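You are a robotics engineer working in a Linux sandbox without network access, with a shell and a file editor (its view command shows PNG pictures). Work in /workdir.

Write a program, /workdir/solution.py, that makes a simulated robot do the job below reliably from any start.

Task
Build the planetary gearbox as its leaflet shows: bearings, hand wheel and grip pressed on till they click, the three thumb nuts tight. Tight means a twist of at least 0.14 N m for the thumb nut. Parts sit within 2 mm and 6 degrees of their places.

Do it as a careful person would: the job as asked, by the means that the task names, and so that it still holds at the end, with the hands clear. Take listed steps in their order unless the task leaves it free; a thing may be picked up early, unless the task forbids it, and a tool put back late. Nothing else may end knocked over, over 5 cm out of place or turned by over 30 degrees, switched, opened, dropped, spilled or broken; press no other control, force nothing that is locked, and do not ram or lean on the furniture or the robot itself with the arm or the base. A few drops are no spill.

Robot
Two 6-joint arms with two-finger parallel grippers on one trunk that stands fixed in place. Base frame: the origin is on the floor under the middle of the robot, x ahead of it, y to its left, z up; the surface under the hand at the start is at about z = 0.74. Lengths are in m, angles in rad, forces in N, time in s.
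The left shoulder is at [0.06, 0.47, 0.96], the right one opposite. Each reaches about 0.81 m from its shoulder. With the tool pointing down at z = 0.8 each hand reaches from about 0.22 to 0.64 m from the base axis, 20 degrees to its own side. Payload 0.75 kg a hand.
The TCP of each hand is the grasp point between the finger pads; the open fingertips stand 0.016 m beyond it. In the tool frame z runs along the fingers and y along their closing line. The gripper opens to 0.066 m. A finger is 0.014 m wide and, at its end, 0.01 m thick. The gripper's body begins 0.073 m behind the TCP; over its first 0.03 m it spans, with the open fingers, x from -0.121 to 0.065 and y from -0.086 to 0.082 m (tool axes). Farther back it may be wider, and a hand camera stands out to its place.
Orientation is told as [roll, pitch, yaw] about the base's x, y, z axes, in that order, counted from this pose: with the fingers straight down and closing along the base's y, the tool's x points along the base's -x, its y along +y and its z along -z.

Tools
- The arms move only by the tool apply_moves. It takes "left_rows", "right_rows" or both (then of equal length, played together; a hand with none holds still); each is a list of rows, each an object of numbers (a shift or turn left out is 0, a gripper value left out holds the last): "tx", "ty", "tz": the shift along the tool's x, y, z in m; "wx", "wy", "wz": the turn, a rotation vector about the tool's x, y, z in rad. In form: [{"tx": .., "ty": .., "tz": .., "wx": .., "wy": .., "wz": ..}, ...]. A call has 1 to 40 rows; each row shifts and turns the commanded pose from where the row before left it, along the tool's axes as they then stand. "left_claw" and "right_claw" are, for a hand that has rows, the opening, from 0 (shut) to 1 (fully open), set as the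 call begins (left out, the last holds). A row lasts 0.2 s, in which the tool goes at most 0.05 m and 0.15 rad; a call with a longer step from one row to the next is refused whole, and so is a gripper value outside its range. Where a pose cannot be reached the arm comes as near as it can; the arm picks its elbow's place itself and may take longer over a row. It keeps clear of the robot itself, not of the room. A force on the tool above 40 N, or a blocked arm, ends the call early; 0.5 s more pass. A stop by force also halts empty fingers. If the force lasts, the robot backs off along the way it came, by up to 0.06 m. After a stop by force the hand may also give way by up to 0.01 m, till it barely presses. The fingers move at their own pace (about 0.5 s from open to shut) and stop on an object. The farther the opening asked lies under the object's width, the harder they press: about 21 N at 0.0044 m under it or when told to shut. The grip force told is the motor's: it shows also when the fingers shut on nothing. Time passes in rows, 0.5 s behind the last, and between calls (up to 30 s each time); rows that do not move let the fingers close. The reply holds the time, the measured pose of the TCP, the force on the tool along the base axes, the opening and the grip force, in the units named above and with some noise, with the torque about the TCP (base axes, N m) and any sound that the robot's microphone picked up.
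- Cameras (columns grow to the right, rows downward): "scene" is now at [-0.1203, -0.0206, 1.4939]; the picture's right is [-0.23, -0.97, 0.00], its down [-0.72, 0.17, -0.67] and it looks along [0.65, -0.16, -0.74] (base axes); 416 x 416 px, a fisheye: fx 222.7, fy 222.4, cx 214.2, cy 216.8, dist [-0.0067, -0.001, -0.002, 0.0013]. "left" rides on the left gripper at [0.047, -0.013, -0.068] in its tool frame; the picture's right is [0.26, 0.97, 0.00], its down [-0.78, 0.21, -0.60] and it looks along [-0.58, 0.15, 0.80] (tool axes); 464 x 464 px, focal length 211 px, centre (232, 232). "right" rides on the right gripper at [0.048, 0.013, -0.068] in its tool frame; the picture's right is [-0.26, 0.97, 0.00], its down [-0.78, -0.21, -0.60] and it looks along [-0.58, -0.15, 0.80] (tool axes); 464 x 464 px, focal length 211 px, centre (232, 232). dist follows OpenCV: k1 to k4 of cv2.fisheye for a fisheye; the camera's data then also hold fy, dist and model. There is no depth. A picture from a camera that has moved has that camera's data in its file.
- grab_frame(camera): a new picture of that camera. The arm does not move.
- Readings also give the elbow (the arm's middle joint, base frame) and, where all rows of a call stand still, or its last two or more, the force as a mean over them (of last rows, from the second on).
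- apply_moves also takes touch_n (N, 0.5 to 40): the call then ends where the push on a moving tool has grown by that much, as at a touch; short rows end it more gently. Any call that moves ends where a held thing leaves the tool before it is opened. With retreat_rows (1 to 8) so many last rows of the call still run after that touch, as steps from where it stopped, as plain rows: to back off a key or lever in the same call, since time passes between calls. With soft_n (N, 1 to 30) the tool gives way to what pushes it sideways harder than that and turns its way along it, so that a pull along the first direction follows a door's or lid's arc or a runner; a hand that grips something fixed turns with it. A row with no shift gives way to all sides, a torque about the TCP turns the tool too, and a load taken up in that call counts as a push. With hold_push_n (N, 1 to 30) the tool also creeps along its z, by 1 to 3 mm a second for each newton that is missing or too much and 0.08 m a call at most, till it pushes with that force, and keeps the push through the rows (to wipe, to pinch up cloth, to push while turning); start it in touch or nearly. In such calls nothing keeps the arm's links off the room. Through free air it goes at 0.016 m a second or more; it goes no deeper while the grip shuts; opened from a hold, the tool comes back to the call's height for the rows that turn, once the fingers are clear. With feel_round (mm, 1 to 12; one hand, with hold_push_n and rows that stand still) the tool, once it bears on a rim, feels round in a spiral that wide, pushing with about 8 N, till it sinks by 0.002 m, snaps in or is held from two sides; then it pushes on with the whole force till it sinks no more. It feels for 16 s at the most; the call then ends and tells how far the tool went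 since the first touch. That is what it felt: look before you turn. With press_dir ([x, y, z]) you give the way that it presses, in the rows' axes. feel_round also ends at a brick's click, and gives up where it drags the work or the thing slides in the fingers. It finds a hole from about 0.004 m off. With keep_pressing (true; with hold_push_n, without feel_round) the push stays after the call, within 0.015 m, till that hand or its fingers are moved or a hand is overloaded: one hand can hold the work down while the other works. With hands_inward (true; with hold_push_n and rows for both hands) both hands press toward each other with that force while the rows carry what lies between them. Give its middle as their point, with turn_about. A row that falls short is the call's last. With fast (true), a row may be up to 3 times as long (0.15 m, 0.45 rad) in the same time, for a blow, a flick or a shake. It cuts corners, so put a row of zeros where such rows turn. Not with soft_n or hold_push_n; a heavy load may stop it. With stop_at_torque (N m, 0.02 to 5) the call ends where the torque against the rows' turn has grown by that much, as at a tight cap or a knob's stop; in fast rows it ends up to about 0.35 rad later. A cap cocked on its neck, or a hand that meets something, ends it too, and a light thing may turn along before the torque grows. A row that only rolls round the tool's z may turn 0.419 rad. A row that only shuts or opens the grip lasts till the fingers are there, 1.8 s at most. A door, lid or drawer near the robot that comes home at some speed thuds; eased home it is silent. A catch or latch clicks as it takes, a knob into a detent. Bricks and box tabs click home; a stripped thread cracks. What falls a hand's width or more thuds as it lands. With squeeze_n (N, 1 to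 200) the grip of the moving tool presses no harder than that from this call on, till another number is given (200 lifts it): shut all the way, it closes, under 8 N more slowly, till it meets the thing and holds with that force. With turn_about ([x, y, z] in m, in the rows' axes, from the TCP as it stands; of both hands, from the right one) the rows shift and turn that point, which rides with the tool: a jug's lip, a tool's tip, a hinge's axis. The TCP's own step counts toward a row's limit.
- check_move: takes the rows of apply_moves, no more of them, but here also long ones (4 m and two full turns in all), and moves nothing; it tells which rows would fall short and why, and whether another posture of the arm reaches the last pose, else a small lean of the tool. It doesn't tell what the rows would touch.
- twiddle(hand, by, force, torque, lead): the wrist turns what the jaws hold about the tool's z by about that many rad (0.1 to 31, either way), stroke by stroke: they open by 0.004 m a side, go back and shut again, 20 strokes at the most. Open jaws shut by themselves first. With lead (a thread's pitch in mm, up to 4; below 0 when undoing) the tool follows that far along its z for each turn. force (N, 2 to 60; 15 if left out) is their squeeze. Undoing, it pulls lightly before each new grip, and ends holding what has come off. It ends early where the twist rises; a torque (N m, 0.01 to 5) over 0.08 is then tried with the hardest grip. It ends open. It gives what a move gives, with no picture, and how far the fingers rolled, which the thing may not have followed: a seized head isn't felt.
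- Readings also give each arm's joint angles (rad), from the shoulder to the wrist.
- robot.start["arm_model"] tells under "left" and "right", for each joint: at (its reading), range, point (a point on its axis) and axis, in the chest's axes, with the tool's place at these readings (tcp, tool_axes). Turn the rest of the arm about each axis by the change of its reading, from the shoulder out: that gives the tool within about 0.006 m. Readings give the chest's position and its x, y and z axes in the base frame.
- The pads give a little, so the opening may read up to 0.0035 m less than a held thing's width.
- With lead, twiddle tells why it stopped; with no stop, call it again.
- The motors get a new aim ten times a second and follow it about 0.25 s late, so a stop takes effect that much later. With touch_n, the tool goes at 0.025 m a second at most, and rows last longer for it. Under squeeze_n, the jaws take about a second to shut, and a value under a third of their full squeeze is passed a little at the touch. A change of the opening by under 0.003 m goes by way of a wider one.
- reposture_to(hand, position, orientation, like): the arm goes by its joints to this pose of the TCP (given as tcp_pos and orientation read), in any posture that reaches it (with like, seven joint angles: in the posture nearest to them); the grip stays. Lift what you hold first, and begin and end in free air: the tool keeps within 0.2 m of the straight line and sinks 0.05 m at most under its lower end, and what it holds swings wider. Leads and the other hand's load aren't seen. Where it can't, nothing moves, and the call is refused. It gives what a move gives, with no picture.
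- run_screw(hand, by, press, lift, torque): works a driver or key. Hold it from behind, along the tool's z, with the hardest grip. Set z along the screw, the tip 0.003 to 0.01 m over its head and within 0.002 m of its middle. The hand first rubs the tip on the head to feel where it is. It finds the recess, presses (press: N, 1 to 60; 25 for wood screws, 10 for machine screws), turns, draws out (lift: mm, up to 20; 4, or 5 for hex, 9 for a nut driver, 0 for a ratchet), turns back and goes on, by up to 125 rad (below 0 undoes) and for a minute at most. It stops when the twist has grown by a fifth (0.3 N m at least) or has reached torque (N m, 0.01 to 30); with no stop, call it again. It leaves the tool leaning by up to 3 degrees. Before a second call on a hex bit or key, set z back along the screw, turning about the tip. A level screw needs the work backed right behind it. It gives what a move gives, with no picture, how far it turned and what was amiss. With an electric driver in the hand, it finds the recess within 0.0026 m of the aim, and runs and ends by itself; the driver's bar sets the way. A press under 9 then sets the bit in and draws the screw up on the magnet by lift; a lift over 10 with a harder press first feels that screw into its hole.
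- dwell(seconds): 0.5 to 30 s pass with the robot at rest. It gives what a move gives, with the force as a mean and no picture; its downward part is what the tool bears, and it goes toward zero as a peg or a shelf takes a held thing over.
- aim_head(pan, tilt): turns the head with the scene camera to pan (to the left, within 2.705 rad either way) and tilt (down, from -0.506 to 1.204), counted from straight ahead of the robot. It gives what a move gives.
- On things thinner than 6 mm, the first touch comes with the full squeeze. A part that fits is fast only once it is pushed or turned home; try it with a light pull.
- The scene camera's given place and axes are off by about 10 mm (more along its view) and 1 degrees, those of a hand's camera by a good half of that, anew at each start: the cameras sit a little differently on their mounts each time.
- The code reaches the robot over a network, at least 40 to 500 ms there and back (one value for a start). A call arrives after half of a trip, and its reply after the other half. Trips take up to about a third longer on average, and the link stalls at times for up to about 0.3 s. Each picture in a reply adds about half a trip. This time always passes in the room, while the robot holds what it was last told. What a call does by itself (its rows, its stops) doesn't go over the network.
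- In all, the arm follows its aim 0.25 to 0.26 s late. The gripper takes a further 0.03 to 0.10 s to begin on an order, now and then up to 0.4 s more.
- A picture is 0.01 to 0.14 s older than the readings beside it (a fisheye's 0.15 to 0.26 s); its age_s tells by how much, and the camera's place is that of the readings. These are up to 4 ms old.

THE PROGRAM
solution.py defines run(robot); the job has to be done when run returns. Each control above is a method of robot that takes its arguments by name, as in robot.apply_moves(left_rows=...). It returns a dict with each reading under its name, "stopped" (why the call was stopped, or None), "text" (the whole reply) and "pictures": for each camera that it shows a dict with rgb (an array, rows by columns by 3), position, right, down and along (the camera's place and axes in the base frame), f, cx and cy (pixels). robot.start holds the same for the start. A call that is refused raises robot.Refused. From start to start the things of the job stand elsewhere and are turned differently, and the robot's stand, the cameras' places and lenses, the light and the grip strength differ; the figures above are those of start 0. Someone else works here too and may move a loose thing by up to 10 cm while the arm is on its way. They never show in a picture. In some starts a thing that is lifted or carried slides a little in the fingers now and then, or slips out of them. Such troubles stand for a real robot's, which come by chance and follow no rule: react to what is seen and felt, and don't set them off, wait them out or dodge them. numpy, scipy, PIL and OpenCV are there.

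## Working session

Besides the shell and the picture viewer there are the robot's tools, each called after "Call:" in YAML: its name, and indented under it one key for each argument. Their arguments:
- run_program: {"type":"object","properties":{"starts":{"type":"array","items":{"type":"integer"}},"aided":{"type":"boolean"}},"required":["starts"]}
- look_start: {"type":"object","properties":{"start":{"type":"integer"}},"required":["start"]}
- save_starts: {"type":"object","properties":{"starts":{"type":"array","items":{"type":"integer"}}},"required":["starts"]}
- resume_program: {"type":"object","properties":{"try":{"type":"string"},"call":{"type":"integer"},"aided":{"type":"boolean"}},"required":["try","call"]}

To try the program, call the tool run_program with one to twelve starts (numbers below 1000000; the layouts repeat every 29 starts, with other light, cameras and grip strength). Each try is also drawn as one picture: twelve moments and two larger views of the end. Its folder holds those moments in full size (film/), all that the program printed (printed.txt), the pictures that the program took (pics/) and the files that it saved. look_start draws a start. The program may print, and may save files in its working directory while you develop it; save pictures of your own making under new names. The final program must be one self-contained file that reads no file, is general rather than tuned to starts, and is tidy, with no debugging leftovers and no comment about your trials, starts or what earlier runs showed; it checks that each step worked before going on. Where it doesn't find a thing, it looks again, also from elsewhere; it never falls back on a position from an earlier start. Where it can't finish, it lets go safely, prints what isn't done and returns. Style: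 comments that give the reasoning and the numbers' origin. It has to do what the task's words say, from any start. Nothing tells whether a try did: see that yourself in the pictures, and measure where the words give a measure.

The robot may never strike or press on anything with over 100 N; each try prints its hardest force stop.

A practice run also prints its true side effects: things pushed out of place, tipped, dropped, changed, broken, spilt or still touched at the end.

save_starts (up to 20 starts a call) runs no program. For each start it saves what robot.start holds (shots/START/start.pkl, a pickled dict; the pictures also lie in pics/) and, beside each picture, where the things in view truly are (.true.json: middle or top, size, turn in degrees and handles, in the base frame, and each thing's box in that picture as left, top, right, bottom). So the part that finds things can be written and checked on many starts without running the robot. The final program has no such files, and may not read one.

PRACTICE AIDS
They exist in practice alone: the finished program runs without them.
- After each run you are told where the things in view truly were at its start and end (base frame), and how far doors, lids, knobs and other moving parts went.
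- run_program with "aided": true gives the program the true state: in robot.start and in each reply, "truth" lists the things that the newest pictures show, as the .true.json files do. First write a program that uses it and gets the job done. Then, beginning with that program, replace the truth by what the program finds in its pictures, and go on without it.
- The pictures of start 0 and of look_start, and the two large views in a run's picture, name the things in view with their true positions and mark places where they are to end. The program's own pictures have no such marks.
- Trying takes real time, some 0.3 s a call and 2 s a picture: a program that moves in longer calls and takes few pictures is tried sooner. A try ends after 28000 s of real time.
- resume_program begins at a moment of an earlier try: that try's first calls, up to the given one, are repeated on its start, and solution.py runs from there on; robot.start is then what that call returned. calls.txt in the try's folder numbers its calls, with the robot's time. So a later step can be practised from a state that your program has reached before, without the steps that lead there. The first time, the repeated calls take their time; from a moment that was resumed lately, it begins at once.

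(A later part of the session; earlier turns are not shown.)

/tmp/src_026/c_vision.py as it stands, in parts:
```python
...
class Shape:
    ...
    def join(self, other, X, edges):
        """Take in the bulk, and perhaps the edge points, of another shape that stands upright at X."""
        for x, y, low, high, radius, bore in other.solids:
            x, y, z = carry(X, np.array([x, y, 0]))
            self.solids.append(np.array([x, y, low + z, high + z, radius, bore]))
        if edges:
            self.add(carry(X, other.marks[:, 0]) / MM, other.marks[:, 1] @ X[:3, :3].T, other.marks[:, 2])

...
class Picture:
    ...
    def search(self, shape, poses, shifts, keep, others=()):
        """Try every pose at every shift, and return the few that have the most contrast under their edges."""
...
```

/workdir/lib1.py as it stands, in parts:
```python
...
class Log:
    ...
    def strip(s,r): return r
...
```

Call:
run_program:
  starts: [101,102,103,104,105,106,107,108,109,110,111,112]
  aided: true

```text
start 101: the program ran to its end; ended at 1879 s after 987 calls; force stops 1, the hardest at 40 N; side effects: none; picture: runs/027_start101/film.png
truly, at the start (base frame, m): gearbox base middle [0.435, 0.155, 0.778], turned -90.0 degrees; sun gear middle [0.56, 0.247, 0.782], turned -153.0 degrees; planet gear middle [0.599, 0.068, 0.755], turned -132.0 degrees; planet gear middle [0.459, -0.266, 0.747], turned -27.0 degrees; planet gear middle [0.628, -0.126, 0.755], turned 127.0 degrees; ring gear middle [0.573, 0.453, 0.755], turned 104.0 degrees; three-armed carrier middle [0.589, 0.155, 0.753], turned -90.0 degrees; spacer middle [0.517, -0.183, 0.756], turned 20.0 degrees; spacer middle [0.331, 0.195, 0.756], turned -17.0 degrees;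 spacer middle [0.319, -0.112, 0.748], turned 140.0 degrees; spacer middle [0.567, -0.041, 0.756], turned -113.0 degrees; ball bearing middle [0.46, 0.03, 0.758], turned -90.0 degrees; ball bearing middle [0.46, -0.026, 0.758], turned -90.0 degrees; ball bearing middle [0.46, -0.082, 0.758], turned -90.0 degrees; ball bearing middle [0.46, -0.138, 0.758], turned -90.0 degrees; thumb nut middle [0.362, 0.522, 0.752], turned 5.0 degrees
truly, at the end (base frame, m): gearbox base middle [0.436, 0.155, 0.778], turned -90.0 degrees; sun gear middle [0.435, 0.154, 0.794], turned -147.0 degrees; planet gear middle [0.473, 0.155, 0.767], turned -116.0 degrees; planet gear middle [0.417, 0.122, 0.767], turned -22.0 degrees; planet gear middle [0.417, 0.187, 0.767], turned 170.0 degrees; ring gear middle [0.435, 0.155, 0.767], turned 52.0 degrees; three-armed carrier middle [0.445, 0.154, 0.796], turned -90.0 degrees; ball bearing middle [0.435, 0.154, 0.799], turned -116.0 degrees; ball bearing middle [0.417, 0.122, 0.772], turned -81.0 degrees; ball bearing middle [0.473, 0.155, 0.772], turned 170.0 degrees; ball bearing middle [0.417, 0.187, 0.772], turned -64.0 degrees; thumb nut middle [0.362, 0.522, 0.752], turned 5.0 degrees; thumb nut middle [0.449, 0.121, 0.77], turned 163.0 degrees; thumb nut middle [0.32, 0.391, 0.75], turned -89.0 degrees; hand wheel middle [0.48, 0.31, 0.759], turned 157.0 degrees; crank grip middle [0.629, -0.037, 0.76], turned 18.0 degrees

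start 102: the program ran to its end; ended at 1410 s after 790 calls; force stops 0; side effects: none; picture: runs/027_start102/film.png
truly, at the start (base frame, m): gearbox base middle [0.385, 0.205, 0.778], turned -90.0 degrees; sun gear middle [0.287, 0.538, 0.782], turned -102.0 degrees; planet gear middle [0.511, -0.006, 0.755], turned -147.0 degrees; planet gear middle [0.604, 0.007, 0.754], turned 4.0 degrees; planet gear middle [0.297, -0.015, 0.755], turned 8.0 degrees; ring gear middle [0.529, 0.462, 0.755], turned 117.0 degrees; three-armed carrier middle [0.539, 0.205, 0.753], turned -90.0 degrees; spacer middle [0.624, 0.09, 0.748], turned -110.0 degrees; spacer middle [0.574, 0.127, 0.756], turned 17.0 degrees; spacer middle [0.286, -0.164, 0.748], turned -139.0 degrees; spacer middle [0.382, -0.137, 0.756], turned 111.0 degrees; ball bearing middle [0.41, 0.08, 0.758], turned -90.0 degrees; ball bearing middle [0.41, 0.024, 0.758], turned -90.0 degrees; ball bearing middle [0.41, -0.032, 0.758], turned -90.0 degrees; ball bearing middle [0.41, -0.088, 0.758], turned -90.0 degrees; thumb nut middle [0.505, 0.287, 0.755], turned -78.0 degrees
truly, at the end (base frame, m): gearbox base middle [0.385, 0.205, 0.778], turned -90.0 degrees; sun gear middle [0.385, 0.205, 0.794], turned -176.0 degrees; planet gear middle [0.366, 0.237, 0.767], turned 58.0 degrees; planet gear middle [0.366, 0.172, 0.767], turned -134.0 degrees; planet gear middle [0.423, 0.205, 0.767], turned 59.0 degrees; ring gear middle [0.385, 0.205, 0.767], turned 88.0 degrees; three-armed carrier middle [0.539, 0.205, 0.753], turned -90.0 degrees; spacer middle [0.651, 0.179, 0.748], turned -116.0 degrees; spacer middle [0.399, 0.177, 0.767], turned 127.0 degrees; spacer middle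 [0.423, 0.205, 0.783], turned -106.0 degrees; spacer middle [0.382, -0.137, 0.756], turned 111.0 degrees; ball bearing middle [0.367, 0.172, 0.772], turned -101.0 degrees; ball bearing middle [0.366, 0.237, 0.772], turned -79.0 degrees; ball bearing middle [0.423, 0.205, 0.772], turned -66.0 degrees; thumb nut middle [0.505, 0.287, 0.755], turned -77.0 degrees; hand wheel middle [0.364, 0.533, 0.759], turned -101.0 degrees

start 103: the program ran to its end; ended at 2000 s after 1095 calls; force stops 0; side effects: gb spacer0 on the floor; picture: runs/027_start103/film.png
truly, at the start (base frame, m): gearbox base middle [0.335, 0.016, 0.778], turned 54.0 degrees; sun gear middle [0.265, 0.241, 0.779], turned 36.0 degrees; planet gear middle [0.283, -0.142, 0.755], turned -114.0 degrees; planet gear middle [0.509, -0.28, 0.755], turned -142.0 degrees; planet gear middle [0.584, -0.214, 0.755], turned 36.0 degrees; ring gear middle [0.522, 0.205, 0.755], turned -90.0 degrees; three-armed carrier middle [0.574, 0.005, 0.753], turned -71.0 degrees; spacer middle [0.389, -0.375, 0.748], turned -133.0 degrees; spacer middle [0.375, -0.126, 0.756], turned 161.0 degrees; spacer middle [0.432, -0.36, 0.748], turned 112.0 degrees; spacer middle [0.492, -0.335, 0.756], turned -145.0 degrees; ball bearing middle [0.41, -0.12, 0.758], turned -90.0 degrees; ball bearing middle [0.41, -0.176, 0.758], turned -90.0 degrees; ball bearing middle [0.41, -0.232, 0.758], turned -90.0 degrees; ball bearing middle [0.41, -0.288, 0.758], turned -90.0 degrees; thumb nut middle [0.404, 0.274, 0.755], turned -54.0 degrees
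truly, at the end (base frame, m): gearbox base middle [0.337, 0.023, 0.778], turned 59.0 degrees; sun gear middle [0.336, 0.023, 0.794], turned 142.0 degrees; planet gear middle [0.336, -0.015, 0.767], turned -38.0 degrees; planet gear middle [0.304, 0.043, 0.767], turned -156.0 degrees; planet gear middle [0.369, 0.041, 0.767], turned 107.0 degrees; ring gear middle [0.336, 0.023, 0.767], turned -109.0 degrees; three-armed carrier middle [0.345, 0.028, 0.796], turned -61.0 degrees; ball bearing middle [0.337, 0.023, 0.799], turned -69.0 degrees; ball bearing middle [0.369, 0.041, 0.772], turned -72.0 degrees; ball bearing middle [0.336, -0.015, 0.772], turned -69.0 degrees; thumb nut middle [0.308, 0.003, 0.767], turned -115.0 degrees; thumb nut middle [0.369, 0.041, 0.809], turned 107.0 degrees; thumb nut middle [0.361, 0.005, 0.77], turned -4.0 degrees; hand wheel middle [0.405, 0.211, 0.759], turned 94.0 degrees; crank grip middle [0.611, -0.119, 0.753], turned -74.0 degrees

start 104: the program ran to its end; ended at 1923 s after 884 calls; force stops 8, the hardest at 47 N; side effects: none; picture: runs/027_start104/film.png
truly, at the start (base frame, m): gearbox base middle [0.447, 0.038, 0.778], turned 85.0 degrees; sun gear middle [0.508, 0.379, 0.782], turned 33.0 degrees; planet gear middle [0.599, -0.277, 0.755], turned -9.0 degrees; planet gear middle [0.336, -0.2, 0.755], turned -123.0 degrees; planet gear middle [0.568, -0.137, 0.755], turned -3.0 degrees; ring gear middle [0.572, 0.255, 0.755], turned -90.0 degrees; three-armed carrier middle [0.611, -0.029, 0.753], turned 75.0 degrees; spacer middle [0.668, 0.206, 0.748], turned -121.0 degrees; spacer middle [0.312, 0.082, 0.747], turned -84.0 degrees; spacer middle [0.636, -0.166, 0.756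], turned 50.0 degrees; spacer middle [0.369, -0.282, 0.756], turned -129.0 degrees; ball bearing middle [0.46, -0.07, 0.758], turned -90.0 degrees; ball bearing middle [0.46, -0.126, 0.758], turned -90.0 degrees; ball bearing middle [0.46, -0.182, 0.758], turned -90.0 degrees; ball bearing middle [0.46, -0.238, 0.758], turned -90.0 degrees; thumb nut middle [0.333, 0.267, 0.755], turned 91.0 degrees
truly, at the end (base frame, m): gearbox base middle [0.435, 0.1, 0.778], turned 85.0 degrees; sun gear middle [0.435, 0.1, 0.794], turned -15.0 degrees; planet gear middle [0.451, 0.066, 0.767], turned 75.0 degrees; planet gear middle [0.456, 0.131, 0.767], turned 103.0 degrees; planet gear middle [0.398, 0.104, 0.767], turned 26.0 degrees; ring gear middle [0.435, 0.101, 0.767], turned -63.0 degrees; three-armed carrier middle [0.611, -0.029, 0.753], turned 75.0 degrees; spacer middle [0.41, 0.138, 0.767], turned 106.0 degrees; spacer middle [0.636, -0.166, 0.756], turned 50.0 degrees; spacer middle [0.369, -0.282, 0.756], turned -129.0 degrees; ball bearing middle [0.451, 0.066, 0.772], turned -51.0 degrees; ball bearing middle [0.457, 0.131, 0.772], turned -49.0 degrees; ball bearing middle [0.397, 0.103, 0.772], turned -54.0 degrees; ball bearing middle [0.337, 0.076, 0.751], turned -1.0 degrees; thumb nut middle [0.606, 0.077, 0.755], turned -6.0 degrees; thumb nut middle [0.465, 0.206, 0.755], turned -19.0 degrees

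start 105: the program ran to its end; ended at 1865 s after 1000 calls; force stops 0; side effects: none; picture: runs/027_start105/film.png
truly, at the start (base frame, m): gearbox base middle [0.435, 0.105, 0.778], turned -90.0 degrees; sun gear middle [0.517, 0.416, 0.782], turned -169.0 degrees; planet gear middle [0.404, -0.066, 0.755], turned 37.0 degrees; planet gear middle [0.319, -0.147, 0.752], turned -53.0 degrees; planet gear middle [0.53, -0.154, 0.755], turned -103.0 degrees; ring gear middle [0.539, 0.291, 0.755], turned 176.0 degrees; three-armed carrier middle [0.631, 0.118, 0.753], turned -98.0 degrees; spacer middle [0.596, 0.194, 0.756], turned -52.0 degrees; spacer middle [0.625, -0.127, 0.756], turned -172.0 degrees; spacer middle [0.446, -0.273, 0.748], turned 129.0 degrees; spacer middle [0.369, -0.297, 0.748], turned 150.0 degrees; ball bearing middle [0.46, -0.02, 0.758], turned -90.0 degrees; ball bearing middle [0.46, -0.076, 0.758], turned -90.0 degrees; ball bearing middle [0.46, -0.132, 0.758], turned -90.0 degrees; ball bearing middle [0.46, -0.188, 0.758], turned -90.0 degrees; thumb nut middle [0.528, 0.001, 0.755], turned 5.0 degrees
truly, at the end (base frame, m): gearbox base middle [0.435, 0.105, 0.778], turned -90.0 degrees; sun gear middle [0.435, 0.105, 0.794], turned 143.0 degrees; planet gear middle [0.473, 0.106, 0.767], turned 73.0 degrees; planet gear middle [0.417, 0.138, 0.767], turned -47.0 degrees; planet gear middle [0.417, 0.073, 0.767], turned -72.0 degrees; ring gear middle [0.434, 0.105, 0.767], turned 164.0 degrees; three-armed carrier middle [0.445, 0.105, 0.796], turned -90.0 degrees; spacer middle [0.321, -0.264, 0.748], turned 151.0 degrees; ball bearing middle [0.473, 0.105, 0.772], turned -78.0 degrees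; ball bearing middle [0.436, 0.105, 0.799], turned 17.0 degrees; ball bearing middle [0.416, 0.138, 0.772], turned -109.0 degrees; ball bearing middle [0.417, 0.073, 0.772], turned -67.0 degrees; thumb nut middle [0.404, 0.1, 0.772], turned 27.0 degrees; hand wheel middle [0.424, 0.301, 0.759], turned 87.0 degrees; crank grip middle [0.519, -0.227, 0.76], turned -164.0 degrees

start 106: the program ran to its end; ended at 1653 s after 754 calls; force stops 0; side effects: none; picture: runs/027_start106/film.png
truly, at the start (base frame, m): gearbox base middle [0.435, 0.055, 0.778], turned -90.0 degrees; sun gear middle [0.331, 0.274, 0.782], turned 99.0 degrees; planet gear middle [0.595, -0.218, 0.755], turned -177.0 degrees; planet gear middle [0.406, -0.332, 0.747], turned 21.0 degrees; planet gear middle [0.593, -0.3, 0.754], turned -40.0 degrees; ring gear middle [0.599, 0.227, 0.755], turned 101.0 degrees; three-armed carrier middle [0.579, 0.049, 0.753], turned 29.0 degrees; spacer middle [0.313, -0.034, 0.748], turned 47.0 degrees; spacer middle [0.331, -0.193, 0.756], turned 25.0 degrees; spacer middle [0.566, -0.168, 0.756], turned -161.0 degrees; spacer middle [0.578, -0.036, 0.756], turned 10.0 degrees; ball bearing middle [0.46, -0.07, 0.758], turned -90.0 degrees; ball bearing middle [0.46, -0.126, 0.758], turned -90.0 degrees; ball bearing middle [0.46, -0.182, 0.758], turned -90.0 degrees; ball bearing middle [0.46, -0.238, 0.758], turned -90.0 degrees; thumb nut middle [0.403, 0.217, 0.755], turned -52.0 degrees
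truly, at the end (base frame, m): gearbox base middle [0.417, 0.081, 0.778], turned -84.0 degrees; sun gear middle [0.417, 0.081, 0.794], turned 69.0 degrees; planet gear middle [0.454, 0.085, 0.767], turned 136.0 degrees; planet gear middle [0.395, 0.111, 0.767], turned -13.0 degrees; planet gear middle [0.402, 0.047, 0.767], turned 87.0 degrees; ring gear middle [0.418, 0.081, 0.767], turned 36.0 degrees; three-armed carrier middle [0.58, 0.049, 0.753], turned 29.0 degrees; spacer middle [0.451, 0.112, 0.767], turned -44.0 degrees; spacer middle [0.331, -0.193, 0.756], turned 25.0 degrees; spacer middle [0.566, -0.168, 0.756], turned -161.0 degrees; spacer middle [0.578, -0.036, 0.756], turned 10.0 degrees; ball bearing middle [0.46, -0.07, 0.758], turned -90.0 degrees; ball bearing middle [0.454, 0.085, 0.772], turned -97.0 degrees; ball bearing middle [0.395, 0.111, 0.772], turned -44.0 degrees; ball bearing middle [0.402, 0.047, 0.772], turned -67.0 degrees; thumb nut middle [0.403, 0.217, 0.755], turned -52.0 degrees

start 107: the program ran to its end; ended at 2105 s after 944 calls; force stops 0; side effects: none; picture: runs/027_start107/film.png
truly, at the start (base frame, m): gearbox base middle [0.385, 0.005, 0.778], turned -90.0 degrees; sun gear middle [0.404, 0.174, 0.782], turned -44.0 degrees; planet gear middle [0.274, -0.123, 0.753], turned 138.0 degrees; planet gear middle [0.594, -0.22, 0.755], turned 146.0 degrees; planet gear middle [0.446, -0.387, 0.747], turned 54.0 degrees; ring gear middle [0.549, 0.153, 0.755], turned -8.0 degrees; three-armed carrier middle [0.556, 0.013, 0.753], turned 160.0 degrees; spacer middle [0.331, -0.148, 0.756], turned 161.0 degrees; spacer middle [0.506, -0.263, 0.756], turned -72.0 degrees; spacer middle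 [0.535, -0.179, 0.756], turned -61.0 degrees; ball bearing middle [0.41, -0.12, 0.758], turned -90.0 degrees; ball bearing middle [0.41, -0.176, 0.758], turned -90.0 degrees; ball bearing middle [0.41, -0.232, 0.758], turned -90.0 degrees; ball bearing middle [0.41, -0.288, 0.758], turned -90.0 degrees; thumb nut middle [0.404, 0.354, 0.755], turned 162.0 degrees; thumb nut middle [0.269, 0.225, 0.748], turned -122.0 degrees
truly, at the end (base frame, m): gearbox base middle [0.367, 0.034, 0.778], turned -92.0 degrees; sun gear middle [0.368, 0.034, 0.794], turned -58.0 degrees; planet gear middle [0.405, 0.033, 0.767], turned 104.0 degrees; planet gear middle [0.35, 0.067, 0.767], turned -115.0 degrees; planet gear middle [0.348, 0.002, 0.767], turned 76.0 degrees; ring gear middle [0.368, 0.034, 0.767], turned -20.0 degrees; three-armed carrier middle [0.362, 0.026, 0.796], turned 148.0 degrees; spacer middle [0.506, -0.263, 0.756], turned -72.0 degrees; ball bearing middle [0.376, -0.013, 0.771], turned -155.0 degrees; ball bearing middle [0.348, 0.002, 0.772], turned 134.0 degrees; ball bearing middle [0.405, 0.033, 0.772], turned -77.0 degrees; thumb nut middle [0.269, 0.225, 0.748], turned -122.0 degrees; hand wheel middle [0.396, 0.29, 0.759], turned 98.0 degrees; crank grip middle [0.555, -0.329, 0.76], turned 7.0 degrees

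start 108: the program ran to its end; ended at 2049 s after 1082 calls; force stops 0; side effects: none; picture: runs/027_start108/film.png
truly, at the start (base frame, m): gearbox base middle [0.485, 0.155, 0.778], turned -90.0 degrees; sun gear middle [0.482, 0.498, 0.782], turned 149.0 degrees; planet gear middle [0.435, 0.015, 0.755], turned -90.0 degrees; planet gear middle [0.608, -0.243, 0.747], turned 96.0 degrees; planet gear middle [0.444, -0.19, 0.755], turned -23.0 degrees; ring gear middle [0.615, 0.409, 0.755], turned -2.0 degrees; three-armed carrier middle [0.628, 0.275, 0.753], turned 178.0 degrees; spacer middle [0.665, -0.092, 0.756], turned -92.0 degrees; spacer middle [0.526, 0.299, 0.756], turned 40.0 degrees; spacer middle [0.661, -0.127, 0.756], turned -39.0 degrees; spacer middle [0.376, -0.211, 0.747], turned 152.0 degrees; ball bearing middle [0.51, 0.03, 0.758], turned -90.0 degrees; ball bearing middle [0.51, -0.026, 0.758], turned -90.0 degrees; ball bearing middle [0.51, -0.082, 0.758], turned -90.0 degrees; ball bearing middle [0.51, -0.138, 0.758], turned -90.0 degrees; thumb nut middle [0.718, 0.237, 0.747], turned 177.0 degrees
truly, at the end (base frame, m): gearbox base middle [0.485, 0.155, 0.778], turned -90.0 degrees; sun gear middle [0.485, 0.155, 0.794], turned 87.0 degrees; planet gear middle [0.522, 0.155, 0.767], turned -60.0 degrees; planet gear middle [0.466, 0.188, 0.767], turned 150.0 degrees; planet gear middle [0.466, 0.123, 0.767], turned -40.0 degrees; ring gear middle [0.485, 0.156, 0.767], turned -25.0 degrees; three-armed carrier middle [0.48, 0.147, 0.796], turned 150.0 degrees; spacer middle [0.376, -0.211, 0.747], turned 152.0 degrees; ball bearing middle [0.466, 0.188, 0.772], turned -77.0 degrees; ball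 bearing middle [0.522, 0.155, 0.772], turned -71.0 degrees; ball bearing middle [0.517, 0.124, 0.77], turned -76.0 degrees; ball bearing middle [0.466, 0.123, 0.772], turned 175.0 degrees; hand wheel middle [0.654, 0.147, 0.759], turned 178.0 degrees; crank grip middle [0.494, 0.273, 0.76], turned 170.0 degrees; gearbox kit board middle [0.54, 0.155, 0.749], turned -90.0 degrees

start 109: the program ran to its end; ended at 2326 s after 1168 calls; force stops 0; side effects: none; picture: runs/027_start109/film.png
truly, at the start (base frame, m): gearbox base middle [0.435, 0.105, 0.778], turned -90.0 degrees; sun gear middle [0.564, 0.19, 0.782], turned 5.0 degrees; planet gear middle [0.398, -0.027, 0.755], turned -36.0 degrees; planet gear middle [0.345, -0.187, 0.755], turned -160.0 degrees; planet gear middle [0.482, -0.264, 0.751], turned -27.0 degrees; ring gear middle [0.572, 0.305, 0.755], turned -90.0 degrees; three-armed carrier middle [0.605, -0.086, 0.753], turned 156.0 degrees; spacer middle [0.67, 0.146, 0.748], turned 122.0 degrees; spacer middle [0.317, 0.041, 0.748], turned -63.0 degrees; spacer middle [0.37, -0.261, 0.748], turned 128.0 degrees; spacer middle [0.521, -0.096, 0.756], turned -71.0 degrees; ball bearing middle [0.46, -0.02, 0.758], turned -90.0 degrees; ball bearing middle [0.46, -0.076, 0.758], turned -90.0 degrees; ball bearing middle [0.46, -0.132, 0.758], turned -90.0 degrees; ball bearing middle [0.46, -0.188, 0.758], turned -90.0 degrees; thumb nut middle [0.337, 0.405, 0.755], turned -168.0 degrees
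truly, at the end (base frame, m): gearbox base middle [0.435, 0.105, 0.778], turned -90.0 degrees; sun gear middle [0.435, 0.105, 0.794], turned 63.0 degrees; planet gear middle [0.417, 0.137, 0.767], turned -17.0 degrees; planet gear middle [0.473, 0.105, 0.767], turned -108.0 degrees; planet gear middle [0.416, 0.073, 0.767], turned 129.0 degrees; ring gear middle [0.436, 0.106, 0.767], turned -121.0 degrees; three-armed carrier middle [0.444, 0.104, 0.796], turned -90.0 degrees; spacer middle [0.521, -0.096, 0.756], turned -71.0 degrees; ball bearing middle [0.417, 0.072, 0.772], turned -125.0 degrees; ball bearing middle [0.435, 0.104, 0.799], turned -89.0 degrees; ball bearing middle [0.473, 0.105, 0.772], turned -75.0 degrees; ball bearing middle [0.417, 0.137, 0.772], turned 72.0 degrees; thumb nut middle [0.448, 0.144, 0.77], turned -102.0 degrees; hand wheel middle [0.441, 0.389, 0.759], turned 17.0 degrees; crank grip middle [0.556, -0.195, 0.76], turned -18.0 degrees

start 110: the program ran to its end; ended at 1968 s after 1243 calls; force stops 1, the hardest at 40 N; side effects: none; picture: runs/027_start110/film.png
truly, at the start (base frame, m): gearbox base middle [0.379, 0.022, 0.778], turned -90.0 degrees; sun gear middle [0.461, 0.34, 0.782], turned 177.0 degrees; planet gear middle [0.279, -0.137, 0.755], turned -8.0 degrees; planet gear middle [0.47, -0.34, 0.752], turned 13.0 degrees; planet gear middle [0.317, -0.334, 0.753], turned -104.0 degrees; ring gear middle [0.518, 0.221, 0.755], turned -90.0 degrees; three-armed carrier middle [0.515, -0.011, 0.753], turned -87.0 degrees; spacer middle [0.566, 0.131, 0.756], turned 7.0 degrees; spacer middle [0.295, -0.19, 0.756], turned 90.0 degrees; spacer middle [0.611, -0.183, 0.748],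 turned 150.0 degrees; spacer middle [0.551, -0.197, 0.756], turned -63.0 degrees; ball bearing middle [0.404, -0.104, 0.758], turned -90.0 degrees; ball bearing middle [0.403, -0.16, 0.758], turned -90.0 degrees; ball bearing middle [0.403, -0.216, 0.758], turned -90.0 degrees; ball bearing middle [0.402, -0.271, 0.758], turned -90.0 degrees; thumb nut middle [0.398, 0.185, 0.755], turned 25.0 degrees
truly, at the end (base frame, m): gearbox base middle [0.376, 0.021, 0.778], turned -94.0 degrees; sun gear middle [0.376, 0.021, 0.794], turned 121.0 degrees; planet gear middle [0.414, 0.019, 0.767], turned 39.0 degrees; planet gear middle [0.355, -0.01, 0.767], turned -180.0 degrees; planet gear middle [0.36, 0.055, 0.767], turned 85.0 degrees; ring gear middle [0.376, 0.022, 0.767], turned -122.0 degrees; three-armed carrier middle [0.385, 0.02, 0.796], turned -94.0 degrees; spacer middle [0.355, -0.01, 0.783], turned -86.0 degrees; ball bearing middle [0.36, 0.055, 0.772], turned -55.0 degrees; ball bearing middle [0.355, -0.01, 0.772], turned -72.0 degrees; thumb nut middle [0.414, 0.018, 0.809], turned 117.0 degrees; thumb nut middle [0.355, -0.01, 0.809], turned 12.0 degrees; thumb nut middle [0.36, 0.055, 0.806], turned -45.0 degrees; hand wheel middle [0.376, 0.021, 0.83], turned -162.0 degrees

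start 111: the program ran to its end; ended at 2641 s after 1565 calls; force stops 0; side effects: none; picture: runs/027_start111/film.png
truly, at the start (base frame, m): gearbox base middle [0.4, 0.003, 0.778], turned -91.0 degrees; sun gear middle [0.437, 0.338, 0.782], turned -68.0 degrees; planet gear middle [0.566, -0.282, 0.755], turned 95.0 degrees; planet gear middle [0.597, -0.12, 0.755], turned 102.0 degrees; planet gear middle [0.486, -0.324, 0.755], turned -10.0 degrees; ring gear middle [0.541, 0.2, 0.755], turned -91.0 degrees; three-armed carrier middle [0.568, 0.036, 0.753], turned 111.0 degrees; spacer middle [0.261, -0.036, 0.748], turned 11.0 degrees; spacer middle [0.519, -0.254, 0.756], turned 139.0 degrees; spacer middle [0.529, -0.182, 0.756], turned 157.0 degrees; spacer middle [0.307, -0.335, 0.756], turned 145.0 degrees; ball bearing middle [0.423, -0.123, 0.758], turned -91.0 degrees; ball bearing middle [0.422, -0.179, 0.758], turned -91.0 degrees; ball bearing middle [0.421, -0.235, 0.758], turned -91.0 degrees; ball bearing middle [0.42, -0.291, 0.758], turned -91.0 degrees; thumb nut middle [0.537, 0.301, 0.755], turned -106.0 degrees
truly, at the end (base frame, m): gearbox base middle [0.38, 0.033, 0.778], turned -94.0 degrees; sun gear middle [0.38, 0.033, 0.794], turned -119.0 degrees; planet gear middle [0.363, 0.066, 0.767], turned 157.0 degrees; planet gear middle [0.359, 0.002, 0.767], turned 112.0 degrees; planet gear middle [0.418, 0.03, 0.767], turned -10.0 degrees; ring gear middle [0.381, 0.033, 0.767], turned -114.0 degrees; three-armed carrier middle [0.375, 0.025, 0.796], turned 146.0 degrees; spacer middle [0.351, 0.039, 0.767], turned -53.0 degrees; ball bearing middle [0.359, 0.001, 0.772], turned -86.0 degrees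; ball bearing middle [0.38, 0.033, 0.799], turned -67.0 degrees; ball bearing middle [0.417, 0.03, 0.772], turned 177.0 degrees; thumb nut middle [0.363, 0.066, 0.808], turned 12.0 degrees; thumb nut middle [0.359, 0.002, 0.809], turned 135.0 degrees; thumb nut middle [0.417, 0.03, 0.809], turned -109.0 degrees; hand wheel middle [0.42, 0.252, 0.759], turned -91.0 degrees; crank grip middle [0.538, -0.337, 0.76], turned -24.0 degrees

start 112: the program ran to its end; ended at 1612 s after 848 calls; force stops 1, the hardest at 47 N; side effects: none; picture: runs/027_start112/film.png
truly, at the start (base frame, m): gearbox base middle [0.387, 0.21, 0.778], turned 6.0 degrees; sun gear middle [0.315, 0.469, 0.782], turned -71.0 degrees; planet gear middle [0.288, 0.081, 0.753], turned 143.0 degrees; planet gear middle [0.304, -0.214, 0.747], turned -16.0 degrees; planet gear middle [0.521, 0.018, 0.755], turned -21.0 degrees; ring gear middle [0.543, 0.442, 0.755], turned -2.0 degrees; three-armed carrier middle [0.55, 0.222, 0.753], turned -89.0 degrees; spacer middle [0.424, -0.19, 0.748], turned -161.0 degrees; spacer middle [0.355, -0.208, 0.748], turned -175.0 degrees; spacer middle [0.381, 0.075, 0.756], turned 46.0 degrees; ball bearing middle [0.424, 0.093, 0.758], turned -89.0 degrees; ball bearing middle [0.425, 0.037, 0.758], turned -89.0 degrees; ball bearing middle [0.427, -0.019, 0.758], turned -89.0 degrees; ball bearing middle [0.428, -0.074, 0.758], turned -89.0 degrees; thumb nut middle [0.263, 0.231, 0.747], turned 58.0 degrees; thumb nut middle [0.396, 0.446, 0.755], turned -165.0 degrees
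truly, at the end (base frame, m): gearbox base middle [0.388, 0.209, 0.778], turned 6.0 degrees; sun gear middle [0.387, 0.209, 0.794], turned -111.0 degrees; planet gear middle [0.422, 0.195, 0.767], turned 111.0 degrees; planet gear middle [0.358, 0.187, 0.767], turned 63.0 degrees; planet gear middle [0.384, 0.247, 0.767], turned -35.0 degrees; ring gear middle [0.388, 0.21, 0.767], turned -55.0 degrees; three-armed carrier middle [0.387, 0.219, 0.796], turned 6.0 degrees; spacer middle [0.424, -0.19, 0.748], turned -161.0 degrees; ball bearing middle [0.388, 0.21, 0.799], turned -83.0 degrees; ball bearing middle [0.358, 0.187, 0.772], turned -102.0 degrees; ball bearing middle [0.384, 0.247, 0.772], turned -90.0 degrees; ball bearing middle [0.422, 0.194, 0.772], turned -69.0 degrees; thumb nut middle [0.419, 0.232, 0.767], turned 104.0 degrees; hand wheel middle [0.336, 0.572, 0.758], turned 44.0 degrees; gearbox kit board middle [0.451, 0.219, 0.749], turned -89.0 degrees
```

```bash
cd /workdir; cat > sd.py <<'E'
import sys,glob,re
for f in sorted(sum((glob.glob(f'runs/{r}_start*/out.txt') for r in sys.argv[1:]),[])):
    o=[];last=None
    for l in open(f):
        l=l.rstrip().replace('np.float64','').replace('array','')
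        m=None
        if 'DROP' in l: m='\n   '+l.split()[0]+' DROP '+l.split()[-1]
        elif 'STRAY' in l:
            t=re.search(r'true \[(.*?)\] found \[\(\((.*?)\)',l); m='S%s%s best%s'%(l.split()[0],re.sub(r'\s+','',re.sub(r'\.\d|[()]','',t[1])) if t else l[-60:],t[2] if t else '')
        elif re.search(r'\b(rank|seeded)\b',l): m=' '.join(l.split()[2:5])[:14]
        elif ' plan >' in l and last and last.startswith(('rank','seeded')): m='plan '+l.split()[5]
        elif 'build ====' in l and o and o[-1]!='OK' : m='OK'
        elif l and not l[:4].strip().isdigit() and l!='dropped': m='"'+l[:34].replace('the ','')+'"'
        if m: o.append(m); last=m
    s=' '.join(o); s=re.sub(r'(S\d+(\[[^\]]*\],\d+) best\S+ (rank \d+ \S+|seeded\S* \S*) "no hand[^"]*" ){2,}',lambda m:m[0][:len(m[0])//max(1,m[0].count('no hand'))]+'x%d '%m[0].count('no hand'),s)
    print(f[5:-8],s[:1100])
E
python3 sd.py 027
```

```text
027_start101 
   775 DROP nut S804[12,-34,19],48 best0.14 seeded 57.8044 "no hand can get at this thumb nut" x13 "Stopped: thumb nut could not b"
027_start102 
   223 DROP gear S252[16,48.,16],0 best0.48 rank 0 0.48 plan lean0.00 OK "spacer is no longer where it w" 
   593 DROP spacer S622[13,-28.,16],90 best0.18 seeded 8.70503 "no hand can get at this spacer" x12 "Stopped: spacer could not be f"
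027_start103 
   194 DROP gear S226[-38,-16,19],0 best0.57 rank 0 0.57 plan lean0.00 OK 
   498 DROP spacer S530 best0.26 "spacer is no longer where it w" OK 
   738 DROP nut S767 best0.13 OK 
   880 DROP nut S912[-35.,-3,20],180 best0.39 rank 0 0.39 "no hand can get at this thumb nut" x13 "Stopped: thumb nut could not b"
027_start104 "planet gear is no longer where" "planet gear has turned in " OK 
   337 DROP bearing S366 best0.28 OK 
   627 DROP spacer S656[14,2,32.],0 best0.25 seeded 80.2607 plan lean0.00 "fingers' opening does not fit " "left arm was stopped: stopped " "left arm was stopped: stopped " S696[21,7,32],0 best0.17 seeded 49.7105 plan lean0.00 "left arm was stopped: stopped " S720[20,7,32],0 best0.22 seeded 80.0881 plan lean0.00 "fingers did not get down besid" S746[16,42,16],90 best0.21 seeded 30.3456 "no hand can get at this spacer" x10 "Stopped: spacer could not be f"
027_start105 "spacer is no longer where it w" OK 
   788 DROP nut S817[-30,-5,23],90 best0.17 seeded 94.6901 "no hand can get at this thumb nut"x13 "Stopped: thumb nut could not b"
027_start106 
   359 DROP bearing S391[6,16,28],14 best0.64 rank 0 0.64 plan lean0.10 OK 
   542 DROP spacer S571[36,27,18],90 best0.23 seeded 22.9265 "no hand can get at this spacer"x13 "Stopped: spacer could not be f"
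027_start107 
   399 DROP bearing S431[29,-38,13],180 best0.55 rank 0 0.55 plan lean0.10 OK 
   709 DROP bearing S741[10,-46,22.],90 best0.08 seeded 0 [ "no hand can get at this ball beari" S756[10,-46,21],90 best0.07 seeded 1.07090 plan lean0.00 "ball bearing is no longer wher" S775[10,-46,22],90 best0.06 seeded 0.51783 "no hand can get at this ball beari" x2 S805[10,-46,22],90 best0.08 seeded 0.90341 plan lean0.05 "ball bearing is no longer wher" S824[10,-46,22.],90 best0.07 seeded 0.50174 plan lean0.70 "ball bearing is no longer wher" S843[10,-46,21],90 best0.08 seeded 0.13737 "no hand can get at this ball beari" S858[10,-46,22.],90 best0.07 seeded 0 [ plan lean0.30 "ball bearing is no longer wher" S877[10,-46,22],90 best0.03 seeded 0 [ plan lean0.30 "ball bearing is no longer wher" S896[10,-46,22],90 best0.07 seeded 0.28152 "no hand can get at this ball beari" x4 "Stopped: ball bearing could no"
027_start108 
   440 DROP bearing S469[21,-48,14],0 best0.49 rank 0 0.49 plan lean0.10 OK "left arm was stopped: stopped " OK 
   870 DROP bearing S899[31,-31,21],137 best0.36 rank 0 0.36 "no hand can get at this ball beari" x13 "Stopped: ball bearing could no"
027_start109 
   305 DROP bearing S334[37.,34.,14],0 best0.61 rank 0 0.61 plan lean0.00 OK 
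   426 DROP bearing S455[21.,61.,14],180 best0.68 rank 0 0.68 plan lean0.05 OK "fingers' opening does not fit " "carrier is no longer where it " OK 
   956 DROP nut S985[13,39.,21],48 best0.14 seeded 83.2101 "no hand can get at this thumb nut" x13 "Stopped: thumb nut could not b"
027_start110 
   301 DROP bearing S333[-58,-15,14],0 best0.66 rank 0 0.66 plan lean0.00 OK 
   532 DROP spacer OK 
   822 DROP nut S851[-66.,-3,33],0 best0.48 rank 0 0.48 plan lean0.05 OK
027_start111 
   283 DROP bearing S315[-50,34,14],0 best0.68 rank 0 0.68 plan lean0.20 OK 
   962 DROP nut S991 best0.15 OK 
   1350 DROP spacer S1382[-29,3,17],90 best0.2 seeded 14.1559 "no hand can get at this spacer" x13 "Stopped: spacer could not be f"
027_start112 
   636 DROP nut S665[19,33,17],180 best0.38 rank 0 0.38 "no hand can get at this thumb nut" x13 "Stopped: thumb nut could not b"
```

```bash
cd /workdir && sed -n '/DROP spacer/,+16p' runs/027_start110/out.txt | cut -c1-150; tail -32 runs/027_start110/out.txt | cut -c1-150; grep -n "twist" runs/027_start110/out.txt | cut -c1-160
```

```text
 532  849.2   DROP spacer
dropped
 534  853.2   recover 
 541  864.7   sight > [-0.   0.5  1.8] t0.8 y-0 sh0.44 T(389,30 r13 f26 y-108 t0) 
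 545  869.6   sight > [-0.   0.4  1.3] t1.6 y-0 sh0.56 T(389,30 r13 f26 y-108 t0) 
 549  874.4   sight > [-0.3  0.8  1.4] t3.8 y-0 sh0.42 T(389,30 r13 f26 y-108 t0) 
 553  879.2   sight > [0.2 0.4 1.3] t2.2 y-0 sh0.49 T(389,30 r13 f26 y-108 t0) 
 557  886.0   sight > [-0.1  0.3 10.7] t1.9 y-0 sh0.42 T(389,30 r13 f26 y-108 t0) 
 557  886.0  build =========== spacer  cpu 95 rss 195 wall 987
 561  891.9   locate > [ 548.9 -190.3  745.7] t0 sh0.86 sc0.91 T(551,-197 f0 y-63 t0) 
 561  891.9   plan > right lean0.00 z18.1 
 565  898.6   see_loose > [ 548.5 -190.   747.5] t1 sh0.78 
 568  904.2   see_loose > [ 548.3 -190.1  747.4] t1 sh0.76 
 572  908.9   see_held > [ 1.7 -0.1 17. ] t1.2 f37.6 sh0.67 w12.8 T(552,-197 f39 y-63 t0) 
 576  915.0   see_held > [ 1.6 -0.1 17.1] t0.3 f91.7 sh0.81 T(357,-8 r37 f90 y-83 t2) 
 578  918.2   see_held > [ 1.7 -0.2 17.1] t0.8 f70.7 sh0.73 T(361,-12 r38 f70 y-82 t2) 
 581  924.0   see_held > [ 1.8 -0.2 16.9] t0.4 f68.6 sh0.72 T(361,-11 r37 f68 y-83 t2) 
1165 1848.8   passes > True gate26 [ 0.7  0.  20. ] F+0.1 
1172 1857.2   sight > [ 0.1  0.2 -0.8] t0.5 y-4 sh0.59 T(376,21 r0 f54 y-26 t1) 
1172 1857.2  build =========== hand wheel  cpu 204 rss 195 wall 2804
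1176 1861.8   locate > [326.3 160.1 748. ] t0 sh0.94 sc0.97 T(-) 
1176 1861.8   plan > left lean0.00 z17.5 
1180 1866.4   see_loose > [325.8 159.6 748.3] t1 sh0.86 
1183 1872.0   see_loose > [325.5 159.4 747.4] t0 sh0.74 
1187 1876.7   see_held > [ 1.3  0.1 16.4] t0.1 f39.5 sh0.79 w52.7 T(-) 
1191 1881.4   see_held > [ 1.4  0.1 16.4] t0.3 f111.2 sh0.74 T(-) 
1193 1884.6   see_held > [ 1.4  0.1 16.4] t0.4 f88.7 sh0.78 T(-) 
1195 1887.7   see_held > [ 1.4  0.1 16.4] t0.1 f86.9 sh0.79 T(-) 
1195 1887.7   line_up > [ 0.2  0.4 17.7] lean0.01 q2 1.04 
1197 1898.7   !  ['heard: snap']
1199 1902.2   see_held > [ 1.3  0.2 13.5] t0.6 f70.1 sh0.76 T(-) 
1199 1902.2   passes > True gate10 [ 0.  -0.6  1.5] F+3.4 
1201 1905.2   ! row 1 (left hand): the force on the tool passed its limit at 40 N (the readings are from a []
1206 1910.3   sight > [ 0.3 -0.1  2.3] t0.8 y-161 sh0.81 T(-) 
1206 1910.3  build =========== grip  cpu 207 rss 195 wall 2891
1213 1921.4   locate > [ 347.9 -171.2  746. ] t0 sh0.65 sc0.84 T(-) 
1213 1921.4   plan > right lean0.00 z23.2 
1217 1926.3   see_loose > [ 347.  -171.3  747.4] t0 sh0.77 
1220 1931.9   see_loose > [ 346.9 -171.   747.8] t0 sh0.83 
1224 1936.4   see_held > [ 2.8 -0.1 23.7] t0.3 f40.0 sh0.66 w14.7 T(351,-175 f41 y124 t0) 
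1228 1943.1   see_held > [ 2.6 -0.  23.7] t0.8 f113.0 sh0.92 T(355,15 r22 f112 y-128 t1) 
1228 1943.1   sight > [-0.4  0.2  0.8] t2.7 y-164 sh0.88 T(376,21 r0 f71 y-162 t0) 
1231 1948.9   see_held > [ 2.6 -0.  23.7] t0.2 f103.2 sh0.90 T(359,15 r18 f102 y-128 t0) 
1231 1948.9   line_up > [ 0.1 -0.5 22. ] lean0.00 q2 0.75 
1233 1951.2   see_held > [ 2.6 -0.  23.6] t0.2 f86.4 sh0.89 T(359,15 r18 f86 y-128 t0) 
1233 1951.2   passes > True gate12 [ 0.2 -0.7  5.6] F-1.8 
1234 1953.2   !  ['heard: snap']
1240 1961.6   sight > [ 0.2 -0.1  0.1] t0.9 y-4 sh0.80 T(359,16 r18 f82 y-128 t0) 
1243 1967.7  end cpu 208 wall 2944
243: 777 1221.6   twist > 0.10 [0.02, 0.06, 0.11, 0.09, 0.05, 0.08, 0.1, 0.1, 0.04, 0.03, 0.04, -0.01, 0.05, 0.03] 
246: 798 1248.3   twist > 0.31 [0.14, 0.16, 0.18, 0.31, 0.13, 0.31, 0.22, 0.23, 0.27, 0.28, 0.41] 
279: 949 1512.2   twist > 0.11 [0.11, 0.03, 0.0, 0.11, 0.1, 0.12, 0.02, 0.05, 0.0, 0.07, 0.1, 0.06, 0.1, -0.05] 
282: 973 1541.0   twist > 0.07 [0.15, 0.03, 0.02, -0.01, 0.0, 0.02, 0.0, 0.0, 0.05, 0.07, 0.04, 0.07, 0.04, 0.05] 
285: 993 1565.9   twist > 0.34 [0.11, 0.2, 0.22, 0.13, 0.18, 0.22, 0.2, 0.2, 0.39, 0.34] 
314:1135 1803.9   twist > 0.28 [0.06, 0.08, 0.1, 0.14, 0.17, 0.17, 0.19, 0.14, 0.16, 0.29, 0.28] 
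```

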